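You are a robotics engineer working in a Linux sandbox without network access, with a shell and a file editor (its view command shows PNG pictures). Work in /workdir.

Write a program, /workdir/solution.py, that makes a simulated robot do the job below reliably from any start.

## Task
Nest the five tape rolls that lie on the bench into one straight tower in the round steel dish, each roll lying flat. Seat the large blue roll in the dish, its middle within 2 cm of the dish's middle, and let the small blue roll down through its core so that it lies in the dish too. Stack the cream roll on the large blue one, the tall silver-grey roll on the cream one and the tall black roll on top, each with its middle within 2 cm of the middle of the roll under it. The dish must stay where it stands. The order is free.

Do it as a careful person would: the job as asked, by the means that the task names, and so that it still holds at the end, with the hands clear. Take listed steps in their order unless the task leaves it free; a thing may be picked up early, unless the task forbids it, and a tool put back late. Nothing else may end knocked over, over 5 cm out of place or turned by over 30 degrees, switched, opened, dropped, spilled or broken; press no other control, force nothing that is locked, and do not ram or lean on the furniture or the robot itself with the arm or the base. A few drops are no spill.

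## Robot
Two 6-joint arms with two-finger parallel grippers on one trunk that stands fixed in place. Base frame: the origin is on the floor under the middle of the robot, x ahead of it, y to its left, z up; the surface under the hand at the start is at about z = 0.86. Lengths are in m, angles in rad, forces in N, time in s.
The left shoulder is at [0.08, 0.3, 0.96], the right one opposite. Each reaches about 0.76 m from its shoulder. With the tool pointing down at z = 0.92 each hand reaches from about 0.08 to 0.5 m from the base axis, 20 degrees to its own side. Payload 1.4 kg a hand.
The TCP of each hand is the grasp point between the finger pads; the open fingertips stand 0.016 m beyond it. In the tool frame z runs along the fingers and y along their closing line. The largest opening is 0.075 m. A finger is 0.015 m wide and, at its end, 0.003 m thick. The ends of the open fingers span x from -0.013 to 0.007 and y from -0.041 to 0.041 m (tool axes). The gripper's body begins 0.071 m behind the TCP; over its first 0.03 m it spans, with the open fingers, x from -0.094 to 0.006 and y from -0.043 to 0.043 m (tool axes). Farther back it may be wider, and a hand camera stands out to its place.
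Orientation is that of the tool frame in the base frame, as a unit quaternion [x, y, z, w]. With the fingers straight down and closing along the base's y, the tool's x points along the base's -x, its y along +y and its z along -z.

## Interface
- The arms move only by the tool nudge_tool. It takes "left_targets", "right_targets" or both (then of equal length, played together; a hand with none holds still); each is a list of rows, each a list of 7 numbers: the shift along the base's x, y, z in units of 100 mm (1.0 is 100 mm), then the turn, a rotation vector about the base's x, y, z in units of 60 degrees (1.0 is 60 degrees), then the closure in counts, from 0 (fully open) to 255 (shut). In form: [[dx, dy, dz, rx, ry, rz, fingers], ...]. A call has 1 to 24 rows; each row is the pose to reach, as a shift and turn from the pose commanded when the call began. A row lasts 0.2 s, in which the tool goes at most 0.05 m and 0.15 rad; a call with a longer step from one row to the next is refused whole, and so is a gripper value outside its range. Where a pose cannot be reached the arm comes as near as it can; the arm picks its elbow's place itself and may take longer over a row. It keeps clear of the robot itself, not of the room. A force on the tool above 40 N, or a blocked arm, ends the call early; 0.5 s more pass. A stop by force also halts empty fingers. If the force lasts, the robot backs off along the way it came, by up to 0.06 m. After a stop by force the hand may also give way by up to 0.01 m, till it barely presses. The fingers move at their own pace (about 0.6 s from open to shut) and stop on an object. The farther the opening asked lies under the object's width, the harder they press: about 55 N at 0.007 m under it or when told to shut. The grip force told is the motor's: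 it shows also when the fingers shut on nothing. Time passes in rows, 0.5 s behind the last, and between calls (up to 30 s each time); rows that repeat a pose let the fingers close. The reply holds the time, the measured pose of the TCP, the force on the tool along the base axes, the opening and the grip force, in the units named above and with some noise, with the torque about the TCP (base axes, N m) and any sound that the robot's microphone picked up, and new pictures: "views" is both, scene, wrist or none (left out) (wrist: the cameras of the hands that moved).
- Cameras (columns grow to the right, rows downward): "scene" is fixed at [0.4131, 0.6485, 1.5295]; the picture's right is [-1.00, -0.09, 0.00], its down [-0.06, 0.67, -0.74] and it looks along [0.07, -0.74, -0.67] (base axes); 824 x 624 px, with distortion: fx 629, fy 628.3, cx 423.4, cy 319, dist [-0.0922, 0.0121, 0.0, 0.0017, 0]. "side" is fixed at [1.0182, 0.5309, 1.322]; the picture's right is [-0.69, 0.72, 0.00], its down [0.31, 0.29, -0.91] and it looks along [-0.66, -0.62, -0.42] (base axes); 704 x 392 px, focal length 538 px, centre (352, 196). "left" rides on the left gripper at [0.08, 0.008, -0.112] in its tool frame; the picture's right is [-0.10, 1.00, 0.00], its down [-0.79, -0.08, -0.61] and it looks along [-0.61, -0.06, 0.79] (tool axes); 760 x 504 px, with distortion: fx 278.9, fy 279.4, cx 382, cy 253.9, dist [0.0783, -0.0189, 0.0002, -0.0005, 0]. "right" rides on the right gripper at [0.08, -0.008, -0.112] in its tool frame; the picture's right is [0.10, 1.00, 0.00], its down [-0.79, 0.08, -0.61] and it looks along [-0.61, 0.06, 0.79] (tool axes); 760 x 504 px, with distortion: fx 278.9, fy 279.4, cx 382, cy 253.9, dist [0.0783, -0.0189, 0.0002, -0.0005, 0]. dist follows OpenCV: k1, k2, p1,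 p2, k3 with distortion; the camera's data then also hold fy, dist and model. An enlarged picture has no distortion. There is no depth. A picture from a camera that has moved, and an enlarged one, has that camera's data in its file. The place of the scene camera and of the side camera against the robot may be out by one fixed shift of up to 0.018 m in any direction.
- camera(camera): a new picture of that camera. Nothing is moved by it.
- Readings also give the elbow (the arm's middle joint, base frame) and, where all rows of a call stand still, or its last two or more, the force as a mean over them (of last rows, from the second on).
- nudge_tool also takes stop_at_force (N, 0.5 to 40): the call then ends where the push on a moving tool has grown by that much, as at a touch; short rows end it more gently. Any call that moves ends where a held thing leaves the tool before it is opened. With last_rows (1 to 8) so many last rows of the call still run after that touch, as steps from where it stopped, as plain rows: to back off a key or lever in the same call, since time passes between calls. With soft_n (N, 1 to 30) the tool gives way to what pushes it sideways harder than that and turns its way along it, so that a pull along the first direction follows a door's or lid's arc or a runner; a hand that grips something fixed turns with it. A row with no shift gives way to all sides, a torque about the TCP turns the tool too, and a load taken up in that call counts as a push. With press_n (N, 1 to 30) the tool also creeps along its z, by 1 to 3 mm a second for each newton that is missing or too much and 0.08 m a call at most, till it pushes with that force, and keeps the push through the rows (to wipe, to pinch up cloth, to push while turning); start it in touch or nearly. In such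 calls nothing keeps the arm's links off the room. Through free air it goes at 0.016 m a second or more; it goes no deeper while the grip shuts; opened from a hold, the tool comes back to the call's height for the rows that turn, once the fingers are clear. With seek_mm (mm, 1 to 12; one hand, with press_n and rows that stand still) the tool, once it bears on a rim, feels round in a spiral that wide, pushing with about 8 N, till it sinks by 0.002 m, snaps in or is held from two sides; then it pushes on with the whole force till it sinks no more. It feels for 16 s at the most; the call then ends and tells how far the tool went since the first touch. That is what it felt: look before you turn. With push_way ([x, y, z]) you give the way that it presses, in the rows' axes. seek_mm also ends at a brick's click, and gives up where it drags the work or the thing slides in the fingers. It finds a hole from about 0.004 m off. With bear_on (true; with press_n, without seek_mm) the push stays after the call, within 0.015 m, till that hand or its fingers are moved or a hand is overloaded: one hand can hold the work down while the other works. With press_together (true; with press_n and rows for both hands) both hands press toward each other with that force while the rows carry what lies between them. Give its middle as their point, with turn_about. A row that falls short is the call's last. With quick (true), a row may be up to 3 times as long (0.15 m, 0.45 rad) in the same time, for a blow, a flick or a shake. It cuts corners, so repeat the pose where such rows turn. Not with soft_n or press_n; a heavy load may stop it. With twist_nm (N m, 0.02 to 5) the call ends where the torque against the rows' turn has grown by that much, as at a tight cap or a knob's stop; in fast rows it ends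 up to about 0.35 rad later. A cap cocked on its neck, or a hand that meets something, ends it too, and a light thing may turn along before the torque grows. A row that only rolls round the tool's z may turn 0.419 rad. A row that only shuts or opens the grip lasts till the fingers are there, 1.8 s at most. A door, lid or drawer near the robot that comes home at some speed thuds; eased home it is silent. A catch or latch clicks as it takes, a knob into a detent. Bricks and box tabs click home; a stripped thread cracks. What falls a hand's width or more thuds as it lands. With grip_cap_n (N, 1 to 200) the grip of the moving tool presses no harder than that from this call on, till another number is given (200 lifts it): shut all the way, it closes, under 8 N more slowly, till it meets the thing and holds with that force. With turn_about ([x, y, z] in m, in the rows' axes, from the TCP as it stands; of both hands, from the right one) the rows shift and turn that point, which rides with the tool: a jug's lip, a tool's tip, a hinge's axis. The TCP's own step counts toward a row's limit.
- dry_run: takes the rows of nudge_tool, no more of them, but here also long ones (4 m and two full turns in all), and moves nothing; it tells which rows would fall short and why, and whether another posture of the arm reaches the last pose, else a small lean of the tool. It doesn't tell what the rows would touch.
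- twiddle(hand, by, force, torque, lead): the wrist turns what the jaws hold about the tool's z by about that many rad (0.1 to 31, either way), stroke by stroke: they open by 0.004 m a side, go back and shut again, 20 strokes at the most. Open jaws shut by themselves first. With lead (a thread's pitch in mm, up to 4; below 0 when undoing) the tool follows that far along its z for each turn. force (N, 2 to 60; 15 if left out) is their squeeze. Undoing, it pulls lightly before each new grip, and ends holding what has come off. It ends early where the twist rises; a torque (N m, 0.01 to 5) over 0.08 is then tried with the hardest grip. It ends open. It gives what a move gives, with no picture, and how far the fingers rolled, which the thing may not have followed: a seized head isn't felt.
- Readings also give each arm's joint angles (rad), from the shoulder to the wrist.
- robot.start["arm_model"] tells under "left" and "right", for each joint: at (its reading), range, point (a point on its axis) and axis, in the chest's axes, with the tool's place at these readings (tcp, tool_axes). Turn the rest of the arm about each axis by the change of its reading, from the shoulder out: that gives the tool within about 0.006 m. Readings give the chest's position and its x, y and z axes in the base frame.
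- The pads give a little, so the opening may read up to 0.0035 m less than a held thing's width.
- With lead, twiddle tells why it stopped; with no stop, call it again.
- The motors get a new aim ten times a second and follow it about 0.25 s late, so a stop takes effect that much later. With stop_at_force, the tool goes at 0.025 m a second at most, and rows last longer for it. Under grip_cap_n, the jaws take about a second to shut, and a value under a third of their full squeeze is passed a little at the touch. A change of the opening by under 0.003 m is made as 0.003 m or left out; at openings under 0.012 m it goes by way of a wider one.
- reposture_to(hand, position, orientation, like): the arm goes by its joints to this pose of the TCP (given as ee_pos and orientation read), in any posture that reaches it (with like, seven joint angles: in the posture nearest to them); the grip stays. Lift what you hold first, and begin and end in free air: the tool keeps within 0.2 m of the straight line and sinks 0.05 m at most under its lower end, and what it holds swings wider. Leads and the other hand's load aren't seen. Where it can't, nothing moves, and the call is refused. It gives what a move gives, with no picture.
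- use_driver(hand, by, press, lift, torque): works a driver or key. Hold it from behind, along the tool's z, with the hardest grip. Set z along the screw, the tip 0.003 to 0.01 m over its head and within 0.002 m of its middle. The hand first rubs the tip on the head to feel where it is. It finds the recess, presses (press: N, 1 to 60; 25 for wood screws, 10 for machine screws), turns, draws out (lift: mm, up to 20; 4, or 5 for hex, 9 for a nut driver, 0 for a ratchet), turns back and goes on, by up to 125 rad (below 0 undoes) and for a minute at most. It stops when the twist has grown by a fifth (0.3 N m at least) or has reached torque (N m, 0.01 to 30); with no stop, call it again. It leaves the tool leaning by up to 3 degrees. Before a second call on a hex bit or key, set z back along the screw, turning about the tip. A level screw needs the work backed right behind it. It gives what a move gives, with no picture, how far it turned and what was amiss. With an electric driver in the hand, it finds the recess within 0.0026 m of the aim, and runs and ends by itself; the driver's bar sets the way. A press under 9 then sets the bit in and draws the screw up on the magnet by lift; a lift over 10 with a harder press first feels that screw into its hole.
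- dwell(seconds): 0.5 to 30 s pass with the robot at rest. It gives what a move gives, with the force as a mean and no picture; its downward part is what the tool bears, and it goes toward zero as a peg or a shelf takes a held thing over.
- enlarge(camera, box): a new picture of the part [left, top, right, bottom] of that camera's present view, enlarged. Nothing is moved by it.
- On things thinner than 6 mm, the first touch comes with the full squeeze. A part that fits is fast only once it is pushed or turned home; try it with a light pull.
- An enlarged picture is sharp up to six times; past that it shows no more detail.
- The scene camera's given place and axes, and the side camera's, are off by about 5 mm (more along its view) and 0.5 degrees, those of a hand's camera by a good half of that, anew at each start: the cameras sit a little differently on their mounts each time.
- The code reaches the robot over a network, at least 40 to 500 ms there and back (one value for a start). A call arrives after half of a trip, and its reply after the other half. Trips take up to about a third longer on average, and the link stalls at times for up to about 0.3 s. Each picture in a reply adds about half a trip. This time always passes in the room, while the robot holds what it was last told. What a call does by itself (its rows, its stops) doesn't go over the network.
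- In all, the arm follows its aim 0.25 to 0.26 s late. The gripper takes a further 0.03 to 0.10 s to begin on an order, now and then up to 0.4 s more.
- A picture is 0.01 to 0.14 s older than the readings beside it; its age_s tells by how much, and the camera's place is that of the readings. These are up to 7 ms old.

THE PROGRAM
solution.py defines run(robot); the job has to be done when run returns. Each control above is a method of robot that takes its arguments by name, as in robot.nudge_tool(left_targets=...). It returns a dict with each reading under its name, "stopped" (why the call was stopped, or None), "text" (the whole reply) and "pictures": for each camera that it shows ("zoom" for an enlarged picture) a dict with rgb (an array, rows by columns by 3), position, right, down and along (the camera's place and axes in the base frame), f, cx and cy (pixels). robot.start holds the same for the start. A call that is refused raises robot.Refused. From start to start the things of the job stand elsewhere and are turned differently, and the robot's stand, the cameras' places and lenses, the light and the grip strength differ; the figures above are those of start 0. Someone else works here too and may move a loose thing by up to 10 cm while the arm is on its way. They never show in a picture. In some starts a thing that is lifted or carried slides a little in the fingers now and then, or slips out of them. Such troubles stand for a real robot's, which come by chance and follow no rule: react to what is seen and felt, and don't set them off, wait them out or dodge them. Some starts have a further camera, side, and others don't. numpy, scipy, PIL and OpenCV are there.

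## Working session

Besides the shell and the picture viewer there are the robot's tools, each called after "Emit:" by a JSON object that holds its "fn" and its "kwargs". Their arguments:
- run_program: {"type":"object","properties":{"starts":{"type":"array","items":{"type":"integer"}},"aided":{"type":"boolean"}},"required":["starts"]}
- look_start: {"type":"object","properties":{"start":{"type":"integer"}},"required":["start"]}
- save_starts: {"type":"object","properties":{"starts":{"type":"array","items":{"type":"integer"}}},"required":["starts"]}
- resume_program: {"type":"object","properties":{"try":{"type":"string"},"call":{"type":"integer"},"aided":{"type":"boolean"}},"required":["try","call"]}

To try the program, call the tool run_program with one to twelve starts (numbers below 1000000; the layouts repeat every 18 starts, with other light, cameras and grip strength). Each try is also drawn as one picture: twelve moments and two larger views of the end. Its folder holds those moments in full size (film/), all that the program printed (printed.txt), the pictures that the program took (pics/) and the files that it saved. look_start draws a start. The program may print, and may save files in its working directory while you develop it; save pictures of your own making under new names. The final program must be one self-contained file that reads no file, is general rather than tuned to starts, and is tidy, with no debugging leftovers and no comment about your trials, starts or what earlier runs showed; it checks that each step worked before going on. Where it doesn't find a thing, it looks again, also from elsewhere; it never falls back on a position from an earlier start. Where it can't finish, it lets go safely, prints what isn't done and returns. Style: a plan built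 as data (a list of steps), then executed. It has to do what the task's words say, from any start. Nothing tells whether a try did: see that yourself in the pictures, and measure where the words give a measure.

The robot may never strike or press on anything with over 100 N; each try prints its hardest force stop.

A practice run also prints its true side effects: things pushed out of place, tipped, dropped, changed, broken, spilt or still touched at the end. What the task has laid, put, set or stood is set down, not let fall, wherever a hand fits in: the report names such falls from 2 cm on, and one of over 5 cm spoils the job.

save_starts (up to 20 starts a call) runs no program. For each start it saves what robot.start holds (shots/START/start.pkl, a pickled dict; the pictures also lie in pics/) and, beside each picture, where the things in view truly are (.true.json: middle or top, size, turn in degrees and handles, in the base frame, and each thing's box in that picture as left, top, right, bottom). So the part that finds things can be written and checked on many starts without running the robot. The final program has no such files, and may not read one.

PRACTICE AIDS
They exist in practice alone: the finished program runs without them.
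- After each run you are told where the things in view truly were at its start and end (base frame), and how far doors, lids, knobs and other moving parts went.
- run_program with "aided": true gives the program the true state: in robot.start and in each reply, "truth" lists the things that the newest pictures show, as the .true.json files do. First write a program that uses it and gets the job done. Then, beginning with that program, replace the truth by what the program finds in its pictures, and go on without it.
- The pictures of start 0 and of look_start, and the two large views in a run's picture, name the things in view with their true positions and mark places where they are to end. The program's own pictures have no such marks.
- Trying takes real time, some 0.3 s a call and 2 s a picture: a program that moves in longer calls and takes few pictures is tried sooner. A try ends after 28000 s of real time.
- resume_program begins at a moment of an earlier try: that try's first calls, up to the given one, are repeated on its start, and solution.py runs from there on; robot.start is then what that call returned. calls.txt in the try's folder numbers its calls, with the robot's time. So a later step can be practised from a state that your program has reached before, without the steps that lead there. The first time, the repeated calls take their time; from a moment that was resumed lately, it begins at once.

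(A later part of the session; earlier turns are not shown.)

```bash
cd /workdir; cat dev/p1_vision.py
```

```text
"""Nest five tape rolls into one tower in the steel dish.

Things are found by fitting their known circles to the edges in a picture: first
in the fixed cameras, then from close by in the camera of the working hand.  A
roll is pinched by its wall, with the tool pitched forward as far as the reach
demands, and is steered onto its seat by what the hand camera sees of both.
"""
from dataclasses import dataclass, replace
from itertools import product

import cv2
import numpy as np
from scipy.spatial.transform import Rotation as Rot

UP = np.array([0.0, 0.0, 1.0])
BENCH_Z = 0.86
WORK_AREA = ((0.28, 0.82), (-0.62, 0.62))


# ------------------------------------------------------------------ the things

@dataclass(frozen=True)
class Shape:
    """A roll or the dish.  Colours are ranges relative to the bench's colour."""
    name: str
    radius: float
    height: float
    bore: float             # inner radius, at the bottom
    light: tuple
    warmth: tuple
    core: float = 0.0       # outer radius of a roll's cardboard core
    pinch: float = 0.0      # how deep the fingers take a roll's wall
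    flare: float = 0.0      # how much the inner radius grows up to the rim
    foot: float = 0.0       # height of the dish's floor over the bench
    sunk: bool = False      # its side is hidden in something else


DISH = Shape("dish", 0.075, 0.030, 0.0633, (-1.5, 0.5), (-0.85, -0.45), flare=0.006, foot=0.012)
BLUE = Shape("large blue roll", 0.056, 0.025, 0.038, (-1.3, 0.3), (-2.2, -1.05), 0.041, 0.016)
SMALL = Shape("small blue roll", 0.031, 0.019, 0.0173, (-1.3, 0.3), (-2.2, -1.05), 0.0204, 0.012)
CREAM = Shape("cream roll", 0.056, 0.025, 0.038, (-0.3, 0.8), (-0.66, -0.45), 0.041, 0.016)
GREY = Shape("silver-grey roll", 0.0575, 0.048, 0.038, (-0.3, 0.8), (-0.85, -0.6), 0.041, 0.023)
BLACK = Shape("black roll", 0.0575, 0.048, 0.038, (-2.0, -0.25), (-0.95, -0.5), 0.041, 0.023)
THINGS = (DISH, BLUE, SMALL, CREAM, GREY, BLACK)


@dataclass(frozen=True)
class Step:
    """Put a roll on its base, or down inside it onto the dish's floor."""
    roll: Shape
    base: Shape
    inside: bool = False


PLAN = [
    Step(BLUE, DISH, inside=True),
    Step(SMALL, BLUE, inside=True),
    Step(CREAM, BLUE),
    Step(GREY, CREAM),
    Step(BLACK, GREY),
]


class Trouble(Exception):
    """Something didn't go as expected; the step has to be tried afresh."""


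# -------------------------------------------------------------------- geometry

def unit(v):
    return v / np.maximum(np.linalg.norm(v, axis=-1, keepdims=True), 1e-9)


def across(v):
    """Length of the level part of a vector."""
    return np.hypot(v[..., 0], v[..., 1])


def turn_onto(a, b):
    """The smallest rotation that takes direction a to direction b."""
    hinge = np.cross(a, b)
    return Rot.from_rotvec(unit(hinge) * np.arctan2(np.linalg.norm(hinge), a @ b))


def spokes(axes, count):
    """Unit vectors evenly round an axis, or round each of many."""
    axes = axes[..., None, :]
    first = unit(np.cross(axes, [0.6, 0.77, 0.2]))
    angles = np.linspace(0, 2 * np.pi, count, endpoint=False)[:, None]
    return np.cos(angles) * first + np.sin(angles) * np.cross(axes, first)


@dataclass(frozen=True)
class Place:
    """Where a round thing is: the middle of its top, and its axis."""
    top: np.ndarray
    axis: np.ndarray

    @property
    def tilt(self):
        return np.arccos(min(abs(self.axis[2]), 1.0))

    def shifted(self, shift):
        return Place(self.top + shift, self.axis)

    def rims(self, shape):
        """Points round the upper and the lower outer edge."""
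        rim = self.top + shape.radius * spokes(self.axis, 24)
        return np.vstack([rim, rim - shape.height * self.axis])


@dataclass(frozen=True)
class Pose:
    """A pose of the tool."""
    position: np.ndarray
    rotation: Rot

    def shifted(self, shift):
        return Pose(self.position + shift, self.rotation)

    def points(self, local):
        return self.position + self.rotation.apply(local)

    def to_base(self, place):
        return Place(self.points(place.top), self.rotation.apply(place.axis))

    def to_tool(self, place):
        back = self.rotation.inv()
        return Place(back.apply(place.top - self.position), back.apply(place.axis))

    def towards(self, other, share):
        turn = (other.rotation * self.rotation.inv()).as_rotvec()
        return Pose(self.position + share * (other.position - self.position),
                    Rot.from_rotvec(share * turn) * self.rotation)


def pointing(heading, pitch):
    """The tool pitched from straight down toward a heading, its jaws closing level."""
    return Rot.from_euler("ZY", [heading, np.pi - pitch])


def slab(z, xs, ys):
    return [(x, y, z) for x in xs for y in ys]


def hand_parts(gap):
    """Corners of the convex parts of a hand, in the tool frame."""
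    parts = []
    for side in (-1, 1):
        face = side * gap / 2
        tip = slab(0.016, (-0.007, 0.006), (face, face + side * 0.003))
        neck = slab(-0.014, (-0.033, 0.006), (face, face + side * 0.008))
        root = slab(-0.062, (-0.09, 0.006), (face, face + side * 0.029))
        parts += [tip + neck, neck + root]
    for near, far, xs, half in ((-0.062, -0.1, (-0.094, 0.006), max(0.047, gap / 2 + 0.029)),
                                (-0.1, -0.16, (-0.075, -0.013), 0.032)):
        parts.append(slab(near, xs, (-half, half)) + slab(far, xs, (-half, half)))
    return [np.array(part) for part in parts]


def hand_points(gap):
    """Points all over a hand with its camera and wrist, in the tool frame."""
    shares = np.linspace(0, 1, 5)[:, None, None]
    edges = [(part[:4] + shares * (part[4:] - part[:4])).reshape(-1, 3) for part in hand_parts(gap)]
    camera = slab(-0.105, (0.07, 0.088), (-0.02, 0.02)) + slab(-0.125, (0.03, 0.1), (-0.02, 0.02))
    wrist = slab(-0.2, (-0.12, -0.01), (-0.04, 0.04)) + slab(-0.27, (-0.08, 0.0), (-0.04, 0.04))
    return np.vstack(edges + [camera, wrist])


def clearance(points, places):
    """How near the points come to the bench or to the wall of any of the things."""
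    nearest = points[:, 2].min() - BENCH_Z
    for shape, place in places.items():
        height = (points - place.top) @ place.axis
        radius = np.linalg.norm(points - place.top - height[:, None] * place.axis, axis=1)
        inner = shape.bore + shape.flare * np.clip(1 + height / shape.height, 0, 1)
        beside = np.maximum(inner - radius, radius - shape.radius)
        beyond = np.maximum(height, -height - shape.height - shape.foot)
        nearest = min(nearest, np.maximum(beside, beyond).min())
    return nearest


# ---------------------------------------------------------------------- vision

RIM, CORE, BORE, WALL, FLOOR = range(5)


class View:
    """A picture with its camera, its tones (light, warmth) and its edges."""
    BINS = 8

    def __init__(self, picture, shrink=1, bench=None):
        self.origin = np.array(picture["position"], float)
        self.axes = np.array([picture[k] for k in ("right", "down", "along")], float)
        self.focal = np.array([picture["f"], picture.get("fy", picture["f"])]) / shrink
        self.centre = np.array([picture["cx"], picture["cy"]]) / shrink - 0.5
        self.dist = np.array(picture.get("dist", np.zeros(5)), float)
        rgb = cv2.resize(picture["rgb"].astype(np.float32), None, fx=1 / shrink, fy=1 / shrink,
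                         interpolation=cv2.INTER_AREA)
        red, green, blue = cv2.split(np.log(cv2.GaussianBlur(rgb, (0, 0), 0.7) + 20))
        self.tone = cv2.merge([(red + green + blue) / 3, red - blue])
        self.size = np.array(red.shape[::-1])
        self.hidden = np.zeros(red.shape, np.uint8)
        self.bench = self.bench_tone() if bench is None else bench
        self.edge_gaps = self.distances_to_edges()

    def bench_tone(self):
        tones = self.tone[::4, ::4].reshape(-1, 2)
        warm = tones[tones[:, 1] > np.percentile(tones[:, 1], 97) - 0.25]
        return np.array([np.percentile(warm[:, 0], 65), np.median(warm[:, 1])])

    def distances_to_edges(self):
        """For each of a few directions, how far a pixel is from an edge that runs that way."""
        dx, dy = (cv2.Sobel(self.tone, cv2.CV_32F, *order) * 125 for order in ((1, 0), (0, 1)))
        by_warmth = np.diff(dx ** 2 + dy ** 2)[..., 0] > 0
        dx, dy = (np.where(by_warmth, d[..., 1], d[..., 0]) for d in (dx, dy))
        edges = cv2.Canny(dx.astype(np.int16), dy.astype(np.int16), 18, 36, L2gradient=True) > 0
        way = np.arctan2(dy, dx) / np.pi * self.BINS + self.BINS / 2
        blanks = [~edges | (np.abs((way - k) % self.BINS - self.BINS / 2) > 0.95) for k in range(self.BINS)]
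        return np.array([cv2.distanceTransform(b.astype(np.uint8), cv2.DIST_L2, 3) for b in blanks])

    def project(self, points):
        local = (points - self.origin) @ self.axes.T
        x, y = np.moveaxis(local[..., :2] / np.maximum(local[..., 2:], 1e-3), -1, 0)
        k1, k2, p1, p2, k3 = self.dist
        r2 = np.minimum(x * x + y * y, 3.0)
        gain = 1 + r2 * (k1 + r2 * (k2 + r2 * k3)) + 2 * (p1 * y + p2 * x)
        return np.stack([x * gain + p2 * r2, y * gain + p1 * r2], -1) * self.focal + self.centre

    def pixels(self, uv):
        """Whole columns and rows, and whether the picture has a clear sight of each."""
        inside = ((uv > 2) & (uv < self.size - 3)).all(-1)
        u, v = np.moveaxis(np.rint(np.clip(uv, 0, self.size - 1)).astype(int), -1, 0)
        return u, v, inside & (self.hidden[v, u] == 0)

    def hide(self, points):
        """Mask out what lies behind a convex body."""
        hull = cv2.convexHull(np.clip(self.project(points), -3000, 3000).astype(np.int32))
        cv2.fillConvexPoly(self.hidden, hull, 1)
        cv2.polylines(self.hidden, [hull], True, 1, 9)


def outline(view, shape, tops, axes, count):
    """A shape's edges at many places: points, pixels, normals, kinds and which face the camera."""
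    tops, axes = tops[:, None], axes[:, None]
    rise = ((view.origin - tops) * axes).sum(-1, keepdims=True)
    level = view.origin - tops - rise * axes
    away = np.linalg.norm(level, axis=-1, keepdims=True)
    front = unit(level + 1e-9)
    side = np.cross(axes, front)
    facing = np.arccos(shape.radius / np.maximum(away, shape.radius))
    full = np.linspace(-np.pi, np.pi, count, endpoint=False)[None, :, None]

    def arc(radius, drop, angles, kind, seen):
        radial = np.cos(angles) * front + np.sin(angles) * side
        return tops + radius * radial - drop * axes, np.cross(axes, radial), kind, seen

    parts = [arc(shape.radius, 0, full, RIM, (rise > 0) | (np.abs(full) < facing))]
    if shape.core:
        parts += [arc(r, 0, full, kind, rise > 0.1 * away) for r, kind in ((shape.core, CORE), (shape.bore, BORE))]
    else:
        share = shape.height / np.maximum(rise + shape.height, shape.height)
        exits = np.abs((1 - share) * shape.bore * np.exp(1j * full) + share * away)
        parts.append(arc(shape.bore, shape.height, full, FLOOR, exits < shape.bore + shape.flare))
    if shape.core and not shape.sunk:
        near = np.linspace(-0.95, 0.95, count // 2)[None, :, None] * facing
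        parts.append(arc(shape.radius, shape.height, near, WALL, facing > 0.3))
        drops = np.linspace(0.15, 0.85, max(2, round(count * shape.height / 0.4)))[None, :, None] * shape.height
        for sign in (-1, 1):
            points = arc(shape.radius, drops, sign * facing, WALL, None)[0]
            parts.append((points, sign * axes, WALL, facing > 0.6))
    points = np.concatenate([p for p, _, _, _ in parts], 1)
    tangents = np.concatenate([np.broadcast_to(t, p.shape) for p, t, _, _ in parts], 1)
    kinds = np.concatenate([np.full(p.shape[:2], k) for p, _, k, _ in parts], 1)
    seen = np.concatenate([np.broadcast_to(s[..., 0], p.shape[:2]) for p, _, _, s in parts], 1)
    uv = view.project(points)
    along = unit(view.project(points + 1e-4 * tangents) - uv)
    return points, uv, np.stack([-along[..., 1], along[..., 0]], -1), kinds, seen


def colour_match(view, shape, tops, axes):
    """How much of the top face has the shape's colour; full marks where it isn't in sight."""
    ring = tops[:, None] + spokes(axes, 16) * (max(shape.core, shape.bore) + shape.radius) / 2
    u, v, shown = view.pixels(view.project(ring))
    shown &= (unit(view.origin - tops) * axes).sum(-1, keepdims=True) > 0.15
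    tone = view.tone[v, u] - view.bench
    low, high = np.array([shape.light, shape.warmth]).T
    miss = np.maximum(np.maximum(low - tone, tone - high), 0) / [0.3, 0.12]
    return ((np.exp(-0.5 * (miss ** 2).sum(-1)) * shown).sum(1) + 0.5) / (shown.sum(1) + 0.5)


def rough_match(view, shape, tops, axes, slack):
    """How well each of many places explains the picture, edges counting within slack pixels."""
    scores = []
    for k in range(0, len(tops), 2000):
        some = tops[k:k + 2000], axes[k:k + 2000]
        _, uv, normals, _, seen = outline(view, shape, *some, 24)
        u, v, shown = view.pixels(uv)
        ways = np.rint(np.arctan2(normals[..., 1], normals[..., 0]) / np.pi * view.BINS).astype(int) % view.BINS
        hits = np.exp(-0.5 * (view.edge_gaps[ways, v, u] / slack) ** 2) * (seen & shown)
        edges = hits.sum(1) / (0.7 * (seen & shown).sum(1) + 0.3 * seen.sum(1) + 1)
        scores.append(edges * (0.3 + colour_match(view, shape, *some)))
    return np.concatenate(scores)


def edge_offsets(view, shape, uv, normals, kinds, reach):
    """How far along its normal each outline point is from a fitting edge, and whether there is one."""
    steps = np.arange(-reach - 1, reach + 1.01, 0.5)
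    lines = (uv[:, None] + steps[:, None] * normals[:, None]).astype(np.float32)
    profile = cv2.remap(view.tone, lines[..., 0], lines[..., 1], cv2.INTER_LINEAR, borderMode=cv2.BORDER_REPLICATE)
    light, warmth = np.moveaxis(profile[:, 2:] - profile[:, :-2], -1, 0)
    cooler = np.maximum(-warmth, 0)
    strength = np.select([kinds[:, None] == CORE, kinds[:, None] == BORE],
                         [np.hypot(np.maximum(-light, 0) * (shape.light[0] < -1), cooler),
                          np.hypot(np.maximum(light, 0), cooler * (light > -0.02))],
                         np.hypot(light, warmth))
    steps, middle = steps[2:-2], strength[:, 1:-1]
    peaks = (middle >= strength[:, :-2]) & (middle > strength[:, 2:]) & (middle > 0.015)
    best = (peaks * middle / (middle + 0.06) * np.exp(-(steps / reach) ** 2)).argmax(1)
    rows = np.arange(len(uv))
    a, b, c = (strength[rows, best + k] for k in range(3))
    return steps[best] + 0.25 * (a - c) / np.minimum(a - 2 * b + c, -1e-6), peaks[rows, best]


@dataclass(frozen=True)
class Fit:
    place: Place
    edges: float    # share of the outline in sight that lies on edges
    colour: float
    shown: float    # share of the outline that is in sight

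    @property
    def merit(self):
        return self.edges * (0.3 + self.colour) * (1.5 + self.shown)

    @property
    def sure(self):
        return self.edges > 0.55 and self.colour > 0.5 and self.shown > 0.15


def refine(view, shape, start, expected, spread, lean):
    """Pull the outline onto the picture's edges, by robust least squares held near what is expected."""
    top, axis = start.top, start.axis
    stiffness = 1 / np.r_[spread * np.ones(3), lean, lean] ** 2
    for reach in (4, 3, 2, 2, 1.5):
        points, uv, normals, kinds, seen = (a[0] for a in outline(view, shape, top[None], axis[None], 96))
        use = seen & view.pixels(uv)[2]
        if use.sum() < 25:
            return Fit(start, 0.0, 0.0, 0.0)
        points, uv, normals, kinds = points[use], uv[use], normals[use], kinds[use]
        offsets, found = edge_offsets(view, shape, uv, normals, kinds, reach)
        hinges = spokes(axis, 4)[:2]
        motions = list(np.eye(3)) + [np.cross(hinge, points - top) for hinge in hinges]
        jacobian = np.stack([((view.project(points + 1e-5 * m) - uv) * normals).sum(1) / 1e-5 for m in motions], 1)
        pull = np.r_[expected.top - top, hinges @ np.cross(axis, expected.axis)]
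        step = np.zeros(5)
        for scale in reach / np.array([1, 2, 3, 3]):
            weights = 0.15 * found / (scale + (offsets - jacobian @ step) ** 2 / scale) ** 2
            step = np.linalg.solve(jacobian.T @ (jacobian * weights[:, None]) + np.diag(stiffness),
                                   jacobian.T @ (weights * offsets) + stiffness * pull)
        top, axis = top + step[:3], Rot.from_rotvec(step[3:] @ hinges).apply(axis)
    hits = found * np.exp(-(offsets - jacobian @ step) ** 2)
    return Fit(Place(top, axis), hits.mean(), colour_match(view, shape, top[None], axis[None])[0], use.sum() / seen.sum())


def leaders(tops, scores, count, apart, share=1):
    """The best-scoring candidates, with no more than share of them close together."""
    chosen = []
    for k in np.argsort(-scores)[:1000]:
        if len(chosen) < count and (np.linalg.norm(tops[chosen] - tops[k], axis=1) < apart).sum() < share:
            chosen.append(k)
    return chosen


def locate(view, shape, expected, spread, lean, count=3000):
    """Search for a shape within spread (m) and lean (rad) of where it is expected."""
    rng = np.random.default_rng(0)
    tops = expected.top + rng.uniform(-1, 1, (count, 3)) * spread
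    axes = unit(expected.axis + rng.uniform(-1, 1, (count, 3)) * lean)
    distance = np.linalg.norm(expected.top - view.origin)
    pixel = distance / view.focal[0]
    for slack in (6, 4, 2.5):
        best = leaders(tops, rough_match(view, shape, tops, axes, slack), 30, 0.4 * shape.radius, 10)
        noise = rng.normal(size=(3, len(best), 40, 3)) * (np.arange(40) > 0)[:, None]
        stride = 0.6 * slack * pixel
        depth = min(stride * distance / shape.radius, np.min(spread) / 2)
        sight = unit(tops[best, None] - view.origin)
        tops = (tops[best, None] + stride * noise[0] + depth * noise[1, ..., :1] * sight).reshape(-1, 3)
        axes = unit(axes[best, None] + min(stride / shape.radius, lean / 3) * noise[2]).reshape(-1, 3)
    best = leaders(tops, rough_match(view, shape, tops, axes, 1.5), 4, 3 * pixel)
    starts = [expected] + [Place(tops[k], axes[k]) for k in best]
    return max((refine(view, shape, start, expected, spread, lean) for start in starts), key=lambda fit: fit.merit)


def bench_grid(pitch, z):
    x, y = np.meshgrid(*(np.arange(low, high, pitch) for low, high in WORK_AREA))
    return np.column_stack([x.ravel(), y.ravel(), np.full(x.size, z)])


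def scan_bench(view, shape):
    """The likeliest places of a shape that lies flat anywhere on the bench, the best first."""
    tops = bench_grid(0.006, BENCH_Z + shape.foot + shape.height)
    axes = np.tile(UP, (len(tops), 1))
    keep = (colour_match(view, shape, tops, axes) > 0.3) & view.pixels(view.project(tops))[2]
    if not keep.any():
        return []
    tops = tops[keep]
    starts = [Place(tops[k], UP) for k in leaders(tops, rough_match(view, shape, tops, axes[keep], 2), 6, 0.02)]
    return sorted((refine(view, shape, start, start, 0.012, 0.02) for start in starts), key=lambda fit: -fit.merit)
```

```bash
cd /workdir; cat dev/p2_arm.py; cat dev/explib.py; cat dev/t_arm.py; cat dev/mont.py; ls runs shots/0 shots/0/pics
```

```text
# -------------------------------------------------------------------- the arms

FULL_GAP = 0.075
READY_GAP = 0.038


class Arm:
    """One arm.  Its poses are the readings, with the orientation put right by what its camera has seen."""

    def __init__(self, robot, name):
        self.robot, self.name = robot, name
        self.twist = Rot.identity()     # from the tool as read to the tool as it is
        self.bias = np.zeros(3)         # from the map to where this arm sees things
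        self.closure = 0
        self.roll = self.hold = None    # what it carries, and where that is in the tool frame
        self.take_readings(robot.start)
        model = robot.start["arm_model"][name]
        joints = np.array(model["point"])
        self.base = joints[0] + robot.start["chest position"]
        self.shoulder = across(joints[1] - joints[0]), joints[1][2] + robot.start["chest position"][2]
        self.links = np.linalg.norm(joints[3] - joints[1]), np.linalg.norm(joints[4] - joints[3])

    def take_readings(self, reply):
        self.reading = Pose(np.array(reply[f"{self.name}_ee_pos"]), Rot.from_quat(reply[f"{self.name}_orientation"]))
        self.gap = reply[f"{self.name}_finger_gap"]

    @property
    def pose(self):
        return Pose(self.reading.position, self.reading.rotation * self.twist)

    def heading(self, point):
        return np.arctan2(*(point - self.base)[1::-1])

    def spare_reach(self, pose):
        """How far a pose is within the arm's reach (m); an angle to a joint's end counts a tenth."""
        tool = (pose.rotation * self.twist.inv()).as_matrix()
        wrist = pose.position + tool @ [-0.044, 0, -0.1663] - self.base * [1, 1, 0]
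        ahead = unit(wrist * [1, 1, 0])
        forward, upward = tool[:, 2] @ ahead, tool[2, 2]
        droop = np.pi - np.arctan2(forward, -upward)
        out = across(wrist) - 0.074 * np.sin(droop) - self.shoulder[0]
        up = wrist[2] - 0.074 * np.cos(droop) - self.shoulder[1]
        upper, fore = self.links
        span = np.hypot(out, up)
        forearm = np.arctan2(out, up) + np.arccos(np.clip((span ** 2 + fore ** 2 - upper ** 2) / (2 * span * fore), -1, 1))
        roll = np.arccos(np.clip(tool[:, 0] @ (np.cos(droop) * ahead - np.sin(droop) * UP), -1, 1))
        angles = 1.77 - (droop - forearm), 1.29 + (droop - forearm), 2.05 - roll, np.hypot(forward, upward) - 0.2
        return min(upper + fore - span, span - 0.15, 0.1 * min(angles))

    def within_reach(self, pose):
        """The pose, drawn back toward the shoulder if it is too far off."""
        back = unit((self.base - pose.position) * [1, 1, 0]) * 0.002
        for _ in range(40):
            if self.spare_reach(pose) > 0.003 or self.spare_reach(pose.shifted(back)) < self.spare_reach(pose):
                break
            pose = pose.shifted(back)
        return pose

    def follow(self, poses, pace=0.03, look=False):
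        """Move through the poses, by pace (m) a row at most; with look, return the hand camera's view."""
        path = [self.pose]
        for pose in poses:
            last = path[-1]
            rows = max(np.linalg.norm(pose.position - last.position) / pace,
                       (pose.rotation * last.rotation.inv()).magnitude() / min(0.12, 6 * pace))
            rows = max(1, int(np.ceil(rows)))
            path += [last.towards(pose, k / rows) for k in range(1, rows + 1)]
        path += [path[-1]] * (2 if look else 1)
        for k in range(0, len(path) - 1, 24):
            start, last_call = path[k], k + 25 >= len(path)
            rows = [[*map(float, (pose.position - start.position) * 10),
                     *map(float, (pose.rotation * start.rotation.inv()).as_rotvec() * 3 / np.pi), self.closure]
                    for pose in path[k + 1:k + 25]]
            reply = self.robot.nudge_tool(**{f"{self.name}_targets": rows},
                                          views="wrist" if look and last_call else "none")
            self.take_readings(reply)
            if self.roll and self.closure == 255 and self.gap < 0.004:
                roll, self.roll = self.roll, None
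                raise Trouble(f"the {roll.name} left the fingers")
            if reply["stopped"]:
                raise Trouble(f"the {self.name} arm was stopped: {reply['stopped']}")
        return self.view(reply["pictures"][self.name]) if look else None

    def set_gap(self, gap):
        self.closure = int(np.clip(round(255 * (1 - gap / FULL_GAP)), 0, 255))
        self.follow([self.pose] * 2)

    def view(self, picture):
        view = View(picture)
        righting = self.pose.rotation * self.reading.rotation.inv()
        view.origin = self.pose.position + righting.apply(view.origin - self.pose.position)
        view.axes = righting.apply(view.axes)
        for part in hand_parts(self.gap):
            view.hide(self.pose.points(part))
        return view

    def level_by(self, place):
        """Learn the tool's true lean from a thing that lies level; returns the thing's place put right."""
        local = self.pose.to_tool(place)
        self.twist = self.reading.rotation.inv() * turn_onto(place.axis, UP) * self.pose.rotation
        return self.pose.to_base(local)

    def body(self, gap=None):
        """Points all over the hand and its load, in the tool frame."""
        points = hand_points(self.gap if gap is None else gap)
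        return np.vstack([points, self.hold.rims(self.roll)]) if self.roll else points


def wall_pinch(roll, pitch, side):
    """Where a roll is in the tool frame when the fingers, at that pitch, pinch its wall squarely."""
    sin, cos = np.sin(pitch), np.cos(pitch)
    corner = 0.016 * sin - 0.006 * cos
    back = corner - roll.pinch * np.tan(pitch)
    front = corner + 0.012 * cos + max(roll.pinch - 0.012 * sin, 0) * max(np.tan(np.radians(42) - pitch), 0)
    inner = np.sqrt(max(roll.bore ** 2 - ((front - back) / 2) ** 2, 0))
    top = np.array([(front + back) / 2, side * (roll.radius + inner) / 2, roll.pinch - 0.016 * cos - 0.006 * sin])
    return Pose(np.zeros(3), pointing(0, pitch)).to_tool(Place(top, UP))


def pose_for(hold, place, heading):
    """The tool's pose, facing a heading, at which what it holds comes to a place."""
    rotation = turn_onto(hold.axis, -UP)
    facing = np.cross(rotation.apply([0, 1, 0]), UP)
    rotation = Rot.from_euler("ZY", [heading, np.pi]) * Rot.from_euler("z", -np.arctan2(facing[1], facing[0])) * rotation
    rotation = turn_onto(UP, place.axis) * rotation
    return Pose(place.top - rotation.apply(hold.top), rotation)


def way_out(pose):
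    """The direction in which the fingers leave a roll: between straight up and along themselves."""
    return unit(1.5 * UP - pose.rotation.apply(UP))
import pickle, numpy as np, os, sys
from scipy.spatial.transform import Rotation as Rot
LOG=[]
def ori(az,th):
    return Rot.from_euler('z',az,degrees=True)*Rot.from_euler('y',-th,degrees=True)*Rot.from_quat([0,1,0,0])
class X:
    def __init__(s,robot):
        s.robot=robot; s.r=dict(robot.start); s.grip={'left':0,'right':0}; s.rec('start',robot.start)
        s.cmd={h:s.pose(h) for h in s.grip}
    def rec(s,tag,r,show=False):
        LOG.append((tag,r))
        s.r.update({k:v for k,v in r.items() if k.startswith(('left','right','t'))})
        if show: print('##',tag,r.get('text',''))
        if r.get('stopped'): print('STOP',tag,r['stopped'],r['text'])
        return r
    def pose(s,h):
        return np.array(s.r[h+'_ee_pos']),Rot.from_quat(s.r[h+'_orientation'])
    def move(s,h,p,R,g=None,views='none',tag='move',rel_cmd=False,step=.03,hold=2,**kw):
        p0,R0=s.cmd[h] if rel_cmd else s.pose(h)
        if g is not None: s.grip[h]=g
        dp=np.array(p)-p0; dr=(R*R0.inv()).as_rotvec()
        n=int(min(24-hold,max(2,np.ceil(np.linalg.norm(dp)/step),np.ceil(np.linalg.norm(dr)/.1))))
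        rows=[[*(dp*k/n*10),*(dr*k/n/(np.pi/3)),s.grip[h]] for k in range(1,n+1)]
        rows+= [rows[-1]]*hold
        kw[h+'_targets']=[[float(x) for x in r] for r in rows]
        if views!='none': kw['views']=views
        r=s.rec(tag,s.robot.nudge_tool(**kw))
        s.cmd[h]=(s.cmd[h][0]+dp,Rot.from_rotvec(dr)*s.cmd[h][1])
        p1,R1=s.pose(h); print(tag,'t',r['t'],'p',np.round(p1,4),'err',np.round((p1-p)*1000,1),np.round(np.degrees((R1*R.inv()).as_rotvec()),2),'F',r[h+'_force'],r.get(h+'_mean force'),'gap',r[h+'_finger_gap'],r[h+'_finger_force'],[l for l in r['text'].split('\n') if not l.startswith(('left_','right_','chest','t:')) and 'allow a turn' not in l])
        return r
    def zoom(s,cam,box): return s.rec('zoom',s.robot.enlarge(camera=cam,box=[int(b) for b in box]))
    def save(s): pickle.dump(LOG,open('log.pkl','wb'))
def proj(pic,P):
    d=np.array(P)-pic['position']; z=d@pic['along']; return np.array([pic['cx']+pic['f']*(d@pic['right'])/z,pic['cy']+pic['f']*(d@pic['down'])/z])
exec(open('dev/p1_vision.py').read()); exec(open('dev/p2_arm.py').read())
import pickle,types
np.set_printoptions(suppress=True,precision=4)
L=pickle.load(open('runs/002_start0/log.pkl','rb'))
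rb=types.SimpleNamespace(start=L[0][1]); a=Arm(rb,'right')
for t,r in L:
    if 'right_ee_pos' in r:
        a.take_readings(r); print(r['right_joint angles'],round(a.spare_reach(a.pose),4))
for th in (0.2,.7):
  for s in (1,-1):
    h=wall_pinch(BLUE,th,s); p=pose_for(h,Place(np.array([.5,0,.885]),UP),.4)
    print(p.position,(p.rotation*pointing(.4,th).inv()).magnitude(),p.to_base(h), p.points(hand_points(.02))[:,2].min())
print(pointing(0,0).as_quat(), pointing(0,.5).apply(UP))
import sys, cv2, numpy as np
out=sys.argv[1]; cols=int(sys.argv[2]); w=int(sys.argv[3]); fs=sys.argv[4:]
ims=[]
for f in fs:
    im=cv2.imread(f); im=cv2.resize(im,(w,int(im.shape[0]*w/im.shape[1])),interpolation=cv2.INTER_AREA if w<im.shape[1] else cv2.INTER_CUBIC)
    cv2.putText(im,'/'.join(f.split('/')[-3:]).replace('pics/','')[-34:],(3,14),0,.45,(0,255,0),1); ims.append(im)
h=max(i.shape[0] for i in ims)
ims=[np.pad(i,((0,h-i.shape[0]),(0,0),(0,0))) for i in ims]
while len(ims)%cols: ims.append(ims[0]*0)
cv2.imwrite(out,np.vstack([np.hstack(ims[i:i+cols]) for i in range(0,len(ims),cols)]))
runs:
002_start0
003_start0
004_start12
004_start15
004_start2

shots/0:
pics
start.pkl

shots/0/pics:
000_left.json
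000_left.png
000_left.true.json
000_right.json
000_right.png
000_right.true.json
000_scene.json
000_scene.png
000_scene.true.json
000_side.json
000_side.png
000_side.true.json
```

```bash
cd /workdir; cat dev/t_scene.py; python3 - <<'E'
import pickle
s=pickle.load(open('shots/0/start.pkl','rb'))
print(s.keys())
print({k:(v if k!='rgb' else v.shape) for k,v in s['pictures']['scene'].items()})
import json
j=json.load(open('shots/0/pics/000_scene.true.json'))
print(j.keys())
for t in j['things'][:9]: print(t)
E
python3 dev/mont.py /tmp/m.png 2 760 shots/0/pics/000_scene.png shots/0/pics/000_side.png shots/0/pics/000_left.png shots/0/pics/000_right.png
```

```text
import sys,pickle,json,time; sys.path.insert(0,'dev')
from vis import *
for s in range(18):
    d=pickle.load(open(f'shots/{s}/start.pkl','rb')); T=json.load(open(f'shots/{s}/pics/000_scene.true.json'))['things']
    t0=time.time(); v=View(d['pictures']['scene']); out=v.rgb[:,:,::-1].copy()
    X,Y=np.meshgrid(np.arange(.28,.82,.005),np.arange(-.62,.62,.005))
    bench=np.median(v.sample(v.project(np.dstack([X,Y,0*X+.86])[40:200,35:80])).reshape(-1,2),0)
    print('==',s,'bench',np.round(bench,2))
    for sh,th in zip(SHAPES,T):
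        z=th['foot_top_z'][1]; tr=np.r_[th['centre'][:2],z]
        tops=np.stack([X.ravel(),Y.ravel(),0*X.ravel()+z],1); axes=np.tile(UP,(len(tops),1))
        sc=chamfer(v,sh,tops,axes,1.5)
        near=np.linalg.norm(tops-tr,axis=1)<.035
        other=np.all([np.linalg.norm(tops[:,:2]-t['centre'][:2],axis=1)>.06 for t in T[:6]],0)
        k=np.where(near,sc,0).argmax(); j=np.where(other,sc,0).argmax()
        f=refine(v,sh,tops[k],UP,(tops[k],UP,.012,.01),(3,2,2,1.5,1.5)); g=refine(v,sh,tops[j],UP,(tops[j],UP,.012,.01),(3,2,2,1.5,1.5))
        tn=tones(v,sh,f['top'],f['axis'])
        print('%6s ch %.2f (%.2f) match %.2f (%.2f)'%(sh.name,sc[k],sc[j],f['match'],g['match']),f['by'],np.round((f['top']-tr)*1e3,1),'tape-bench',np.round(tn[1]-bench,2),'tape-core',np.round(tn[1]-tn[0],2))
    print(round(time.time()-t0,1))
dict_keys(['stopped', 'text', 't', 'left_ee_pos', 'left_orientation', 'left_force', 'left_ft_torque', 'left_finger_gap', 'left_finger_force', 'left_joint angles', 'left_elbow', 'right_ee_pos', 'right_orientation', 'right_force', 'right_ft_torque', 'right_finger_gap', 'right_finger_force', 'right_joint angles', 'right_elbow', 'chest position', 'chest axes', 'pictures', 'arm_model'])
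{'position': array([0.4131, 0.6485, 1.5295]), 'right': array([-0.9955, -0.0949,  0.    ]), 'down': array([-0.0636,  0.6676, -0.7418]), 'along': array([ 0.0704, -0.7384, -0.6707]), 'f': 629.0, 'cx': 423.4, 'cy': 319.0, 'fy': 628.3, 'dist': array([-0.0922,  0.0121,  0.    ,  0.0017,  0.    ]), 'model': 'radial', 'age_s': 0.036, 'rgb': (624, 824, 3)}
dict_keys(['time_s', 'things'])
{'name': 'masking tape', 'centre': [0.469, -0.22, 0.872], 'size': [0.112, 0.112, 0.025], 'yaw': -84.0, 'tilt': 0, 'foot_top_z': [0.86, 0.885], 'box': [414, 240, 480, 290]}
{'name': 'screw dish', 'centre': [0.529, 0.066, 0.881], 'size': [0.15, 0.146, 0.042], 'yaw': -74.0, 'tilt': 0, 'foot_top_z': [0.86, 0.902], 'box': [334, 332, 444, 420]}
{'name': 'insulating tape', 'centre': [0.649, -0.248, 0.869], 'size': [0.062, 0.062, 0.019], 'yaw': -144.0, 'tilt': 0, 'foot_top_z': [0.86, 0.879], 'box': [329, 236, 365, 265]}
{'name': 'masking tape', 'centre': [0.466, 0.264, 0.872], 'size': [0.112, 0.112, 0.025], 'yaw': -89.0, 'tilt': 0, 'foot_top_z': [0.86, 0.885], 'box': [372, 467, 470, 563]}
{'name': 'duct tape', 'centre': [0.61, 0.28, 0.884], 'size': [0.115, 0.115, 0.048], 'yaw': -90.0, 'tilt': 0, 'foot_top_z': [0.86, 0.908], 'box': [241, 455, 348, 565]}
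{'name': 'duct tape', 'centre': [0.542, -0.375, 0.884], 'size': [0.115, 0.115, 0.048], 'yaw': -81.0, 'tilt': 0, 'foot_top_z': [0.86, 0.908], 'box': [383, 182, 440, 236]}
{'name': '3 x 10 mm flange screw', 'centre': [0.735, -0.173, 0.863], 'size': [0.008, 0.008, 0.013], 'yaw': 41.0, 'tilt': 108, 'foot_top_z': [0.857, 0.868]}
{'name': 'push rivet', 'centre': [0.724, -0.144, 0.863], 'size': [0.006, 0.006, 0.015], 'yaw': -37.0, 'tilt': 104, 'foot_top_z': [0.858, 0.868]}
{'name': 'wire basket', 'centre': [0.535, 0.59, 0.897], 'size': [0.115, 0.072, 0.067], 'yaw': -90.0, 'tilt': 0, 'foot_top_z': [0.864, 0.931], 'handles': [[0.535, 0.59, 0.928]]}
```

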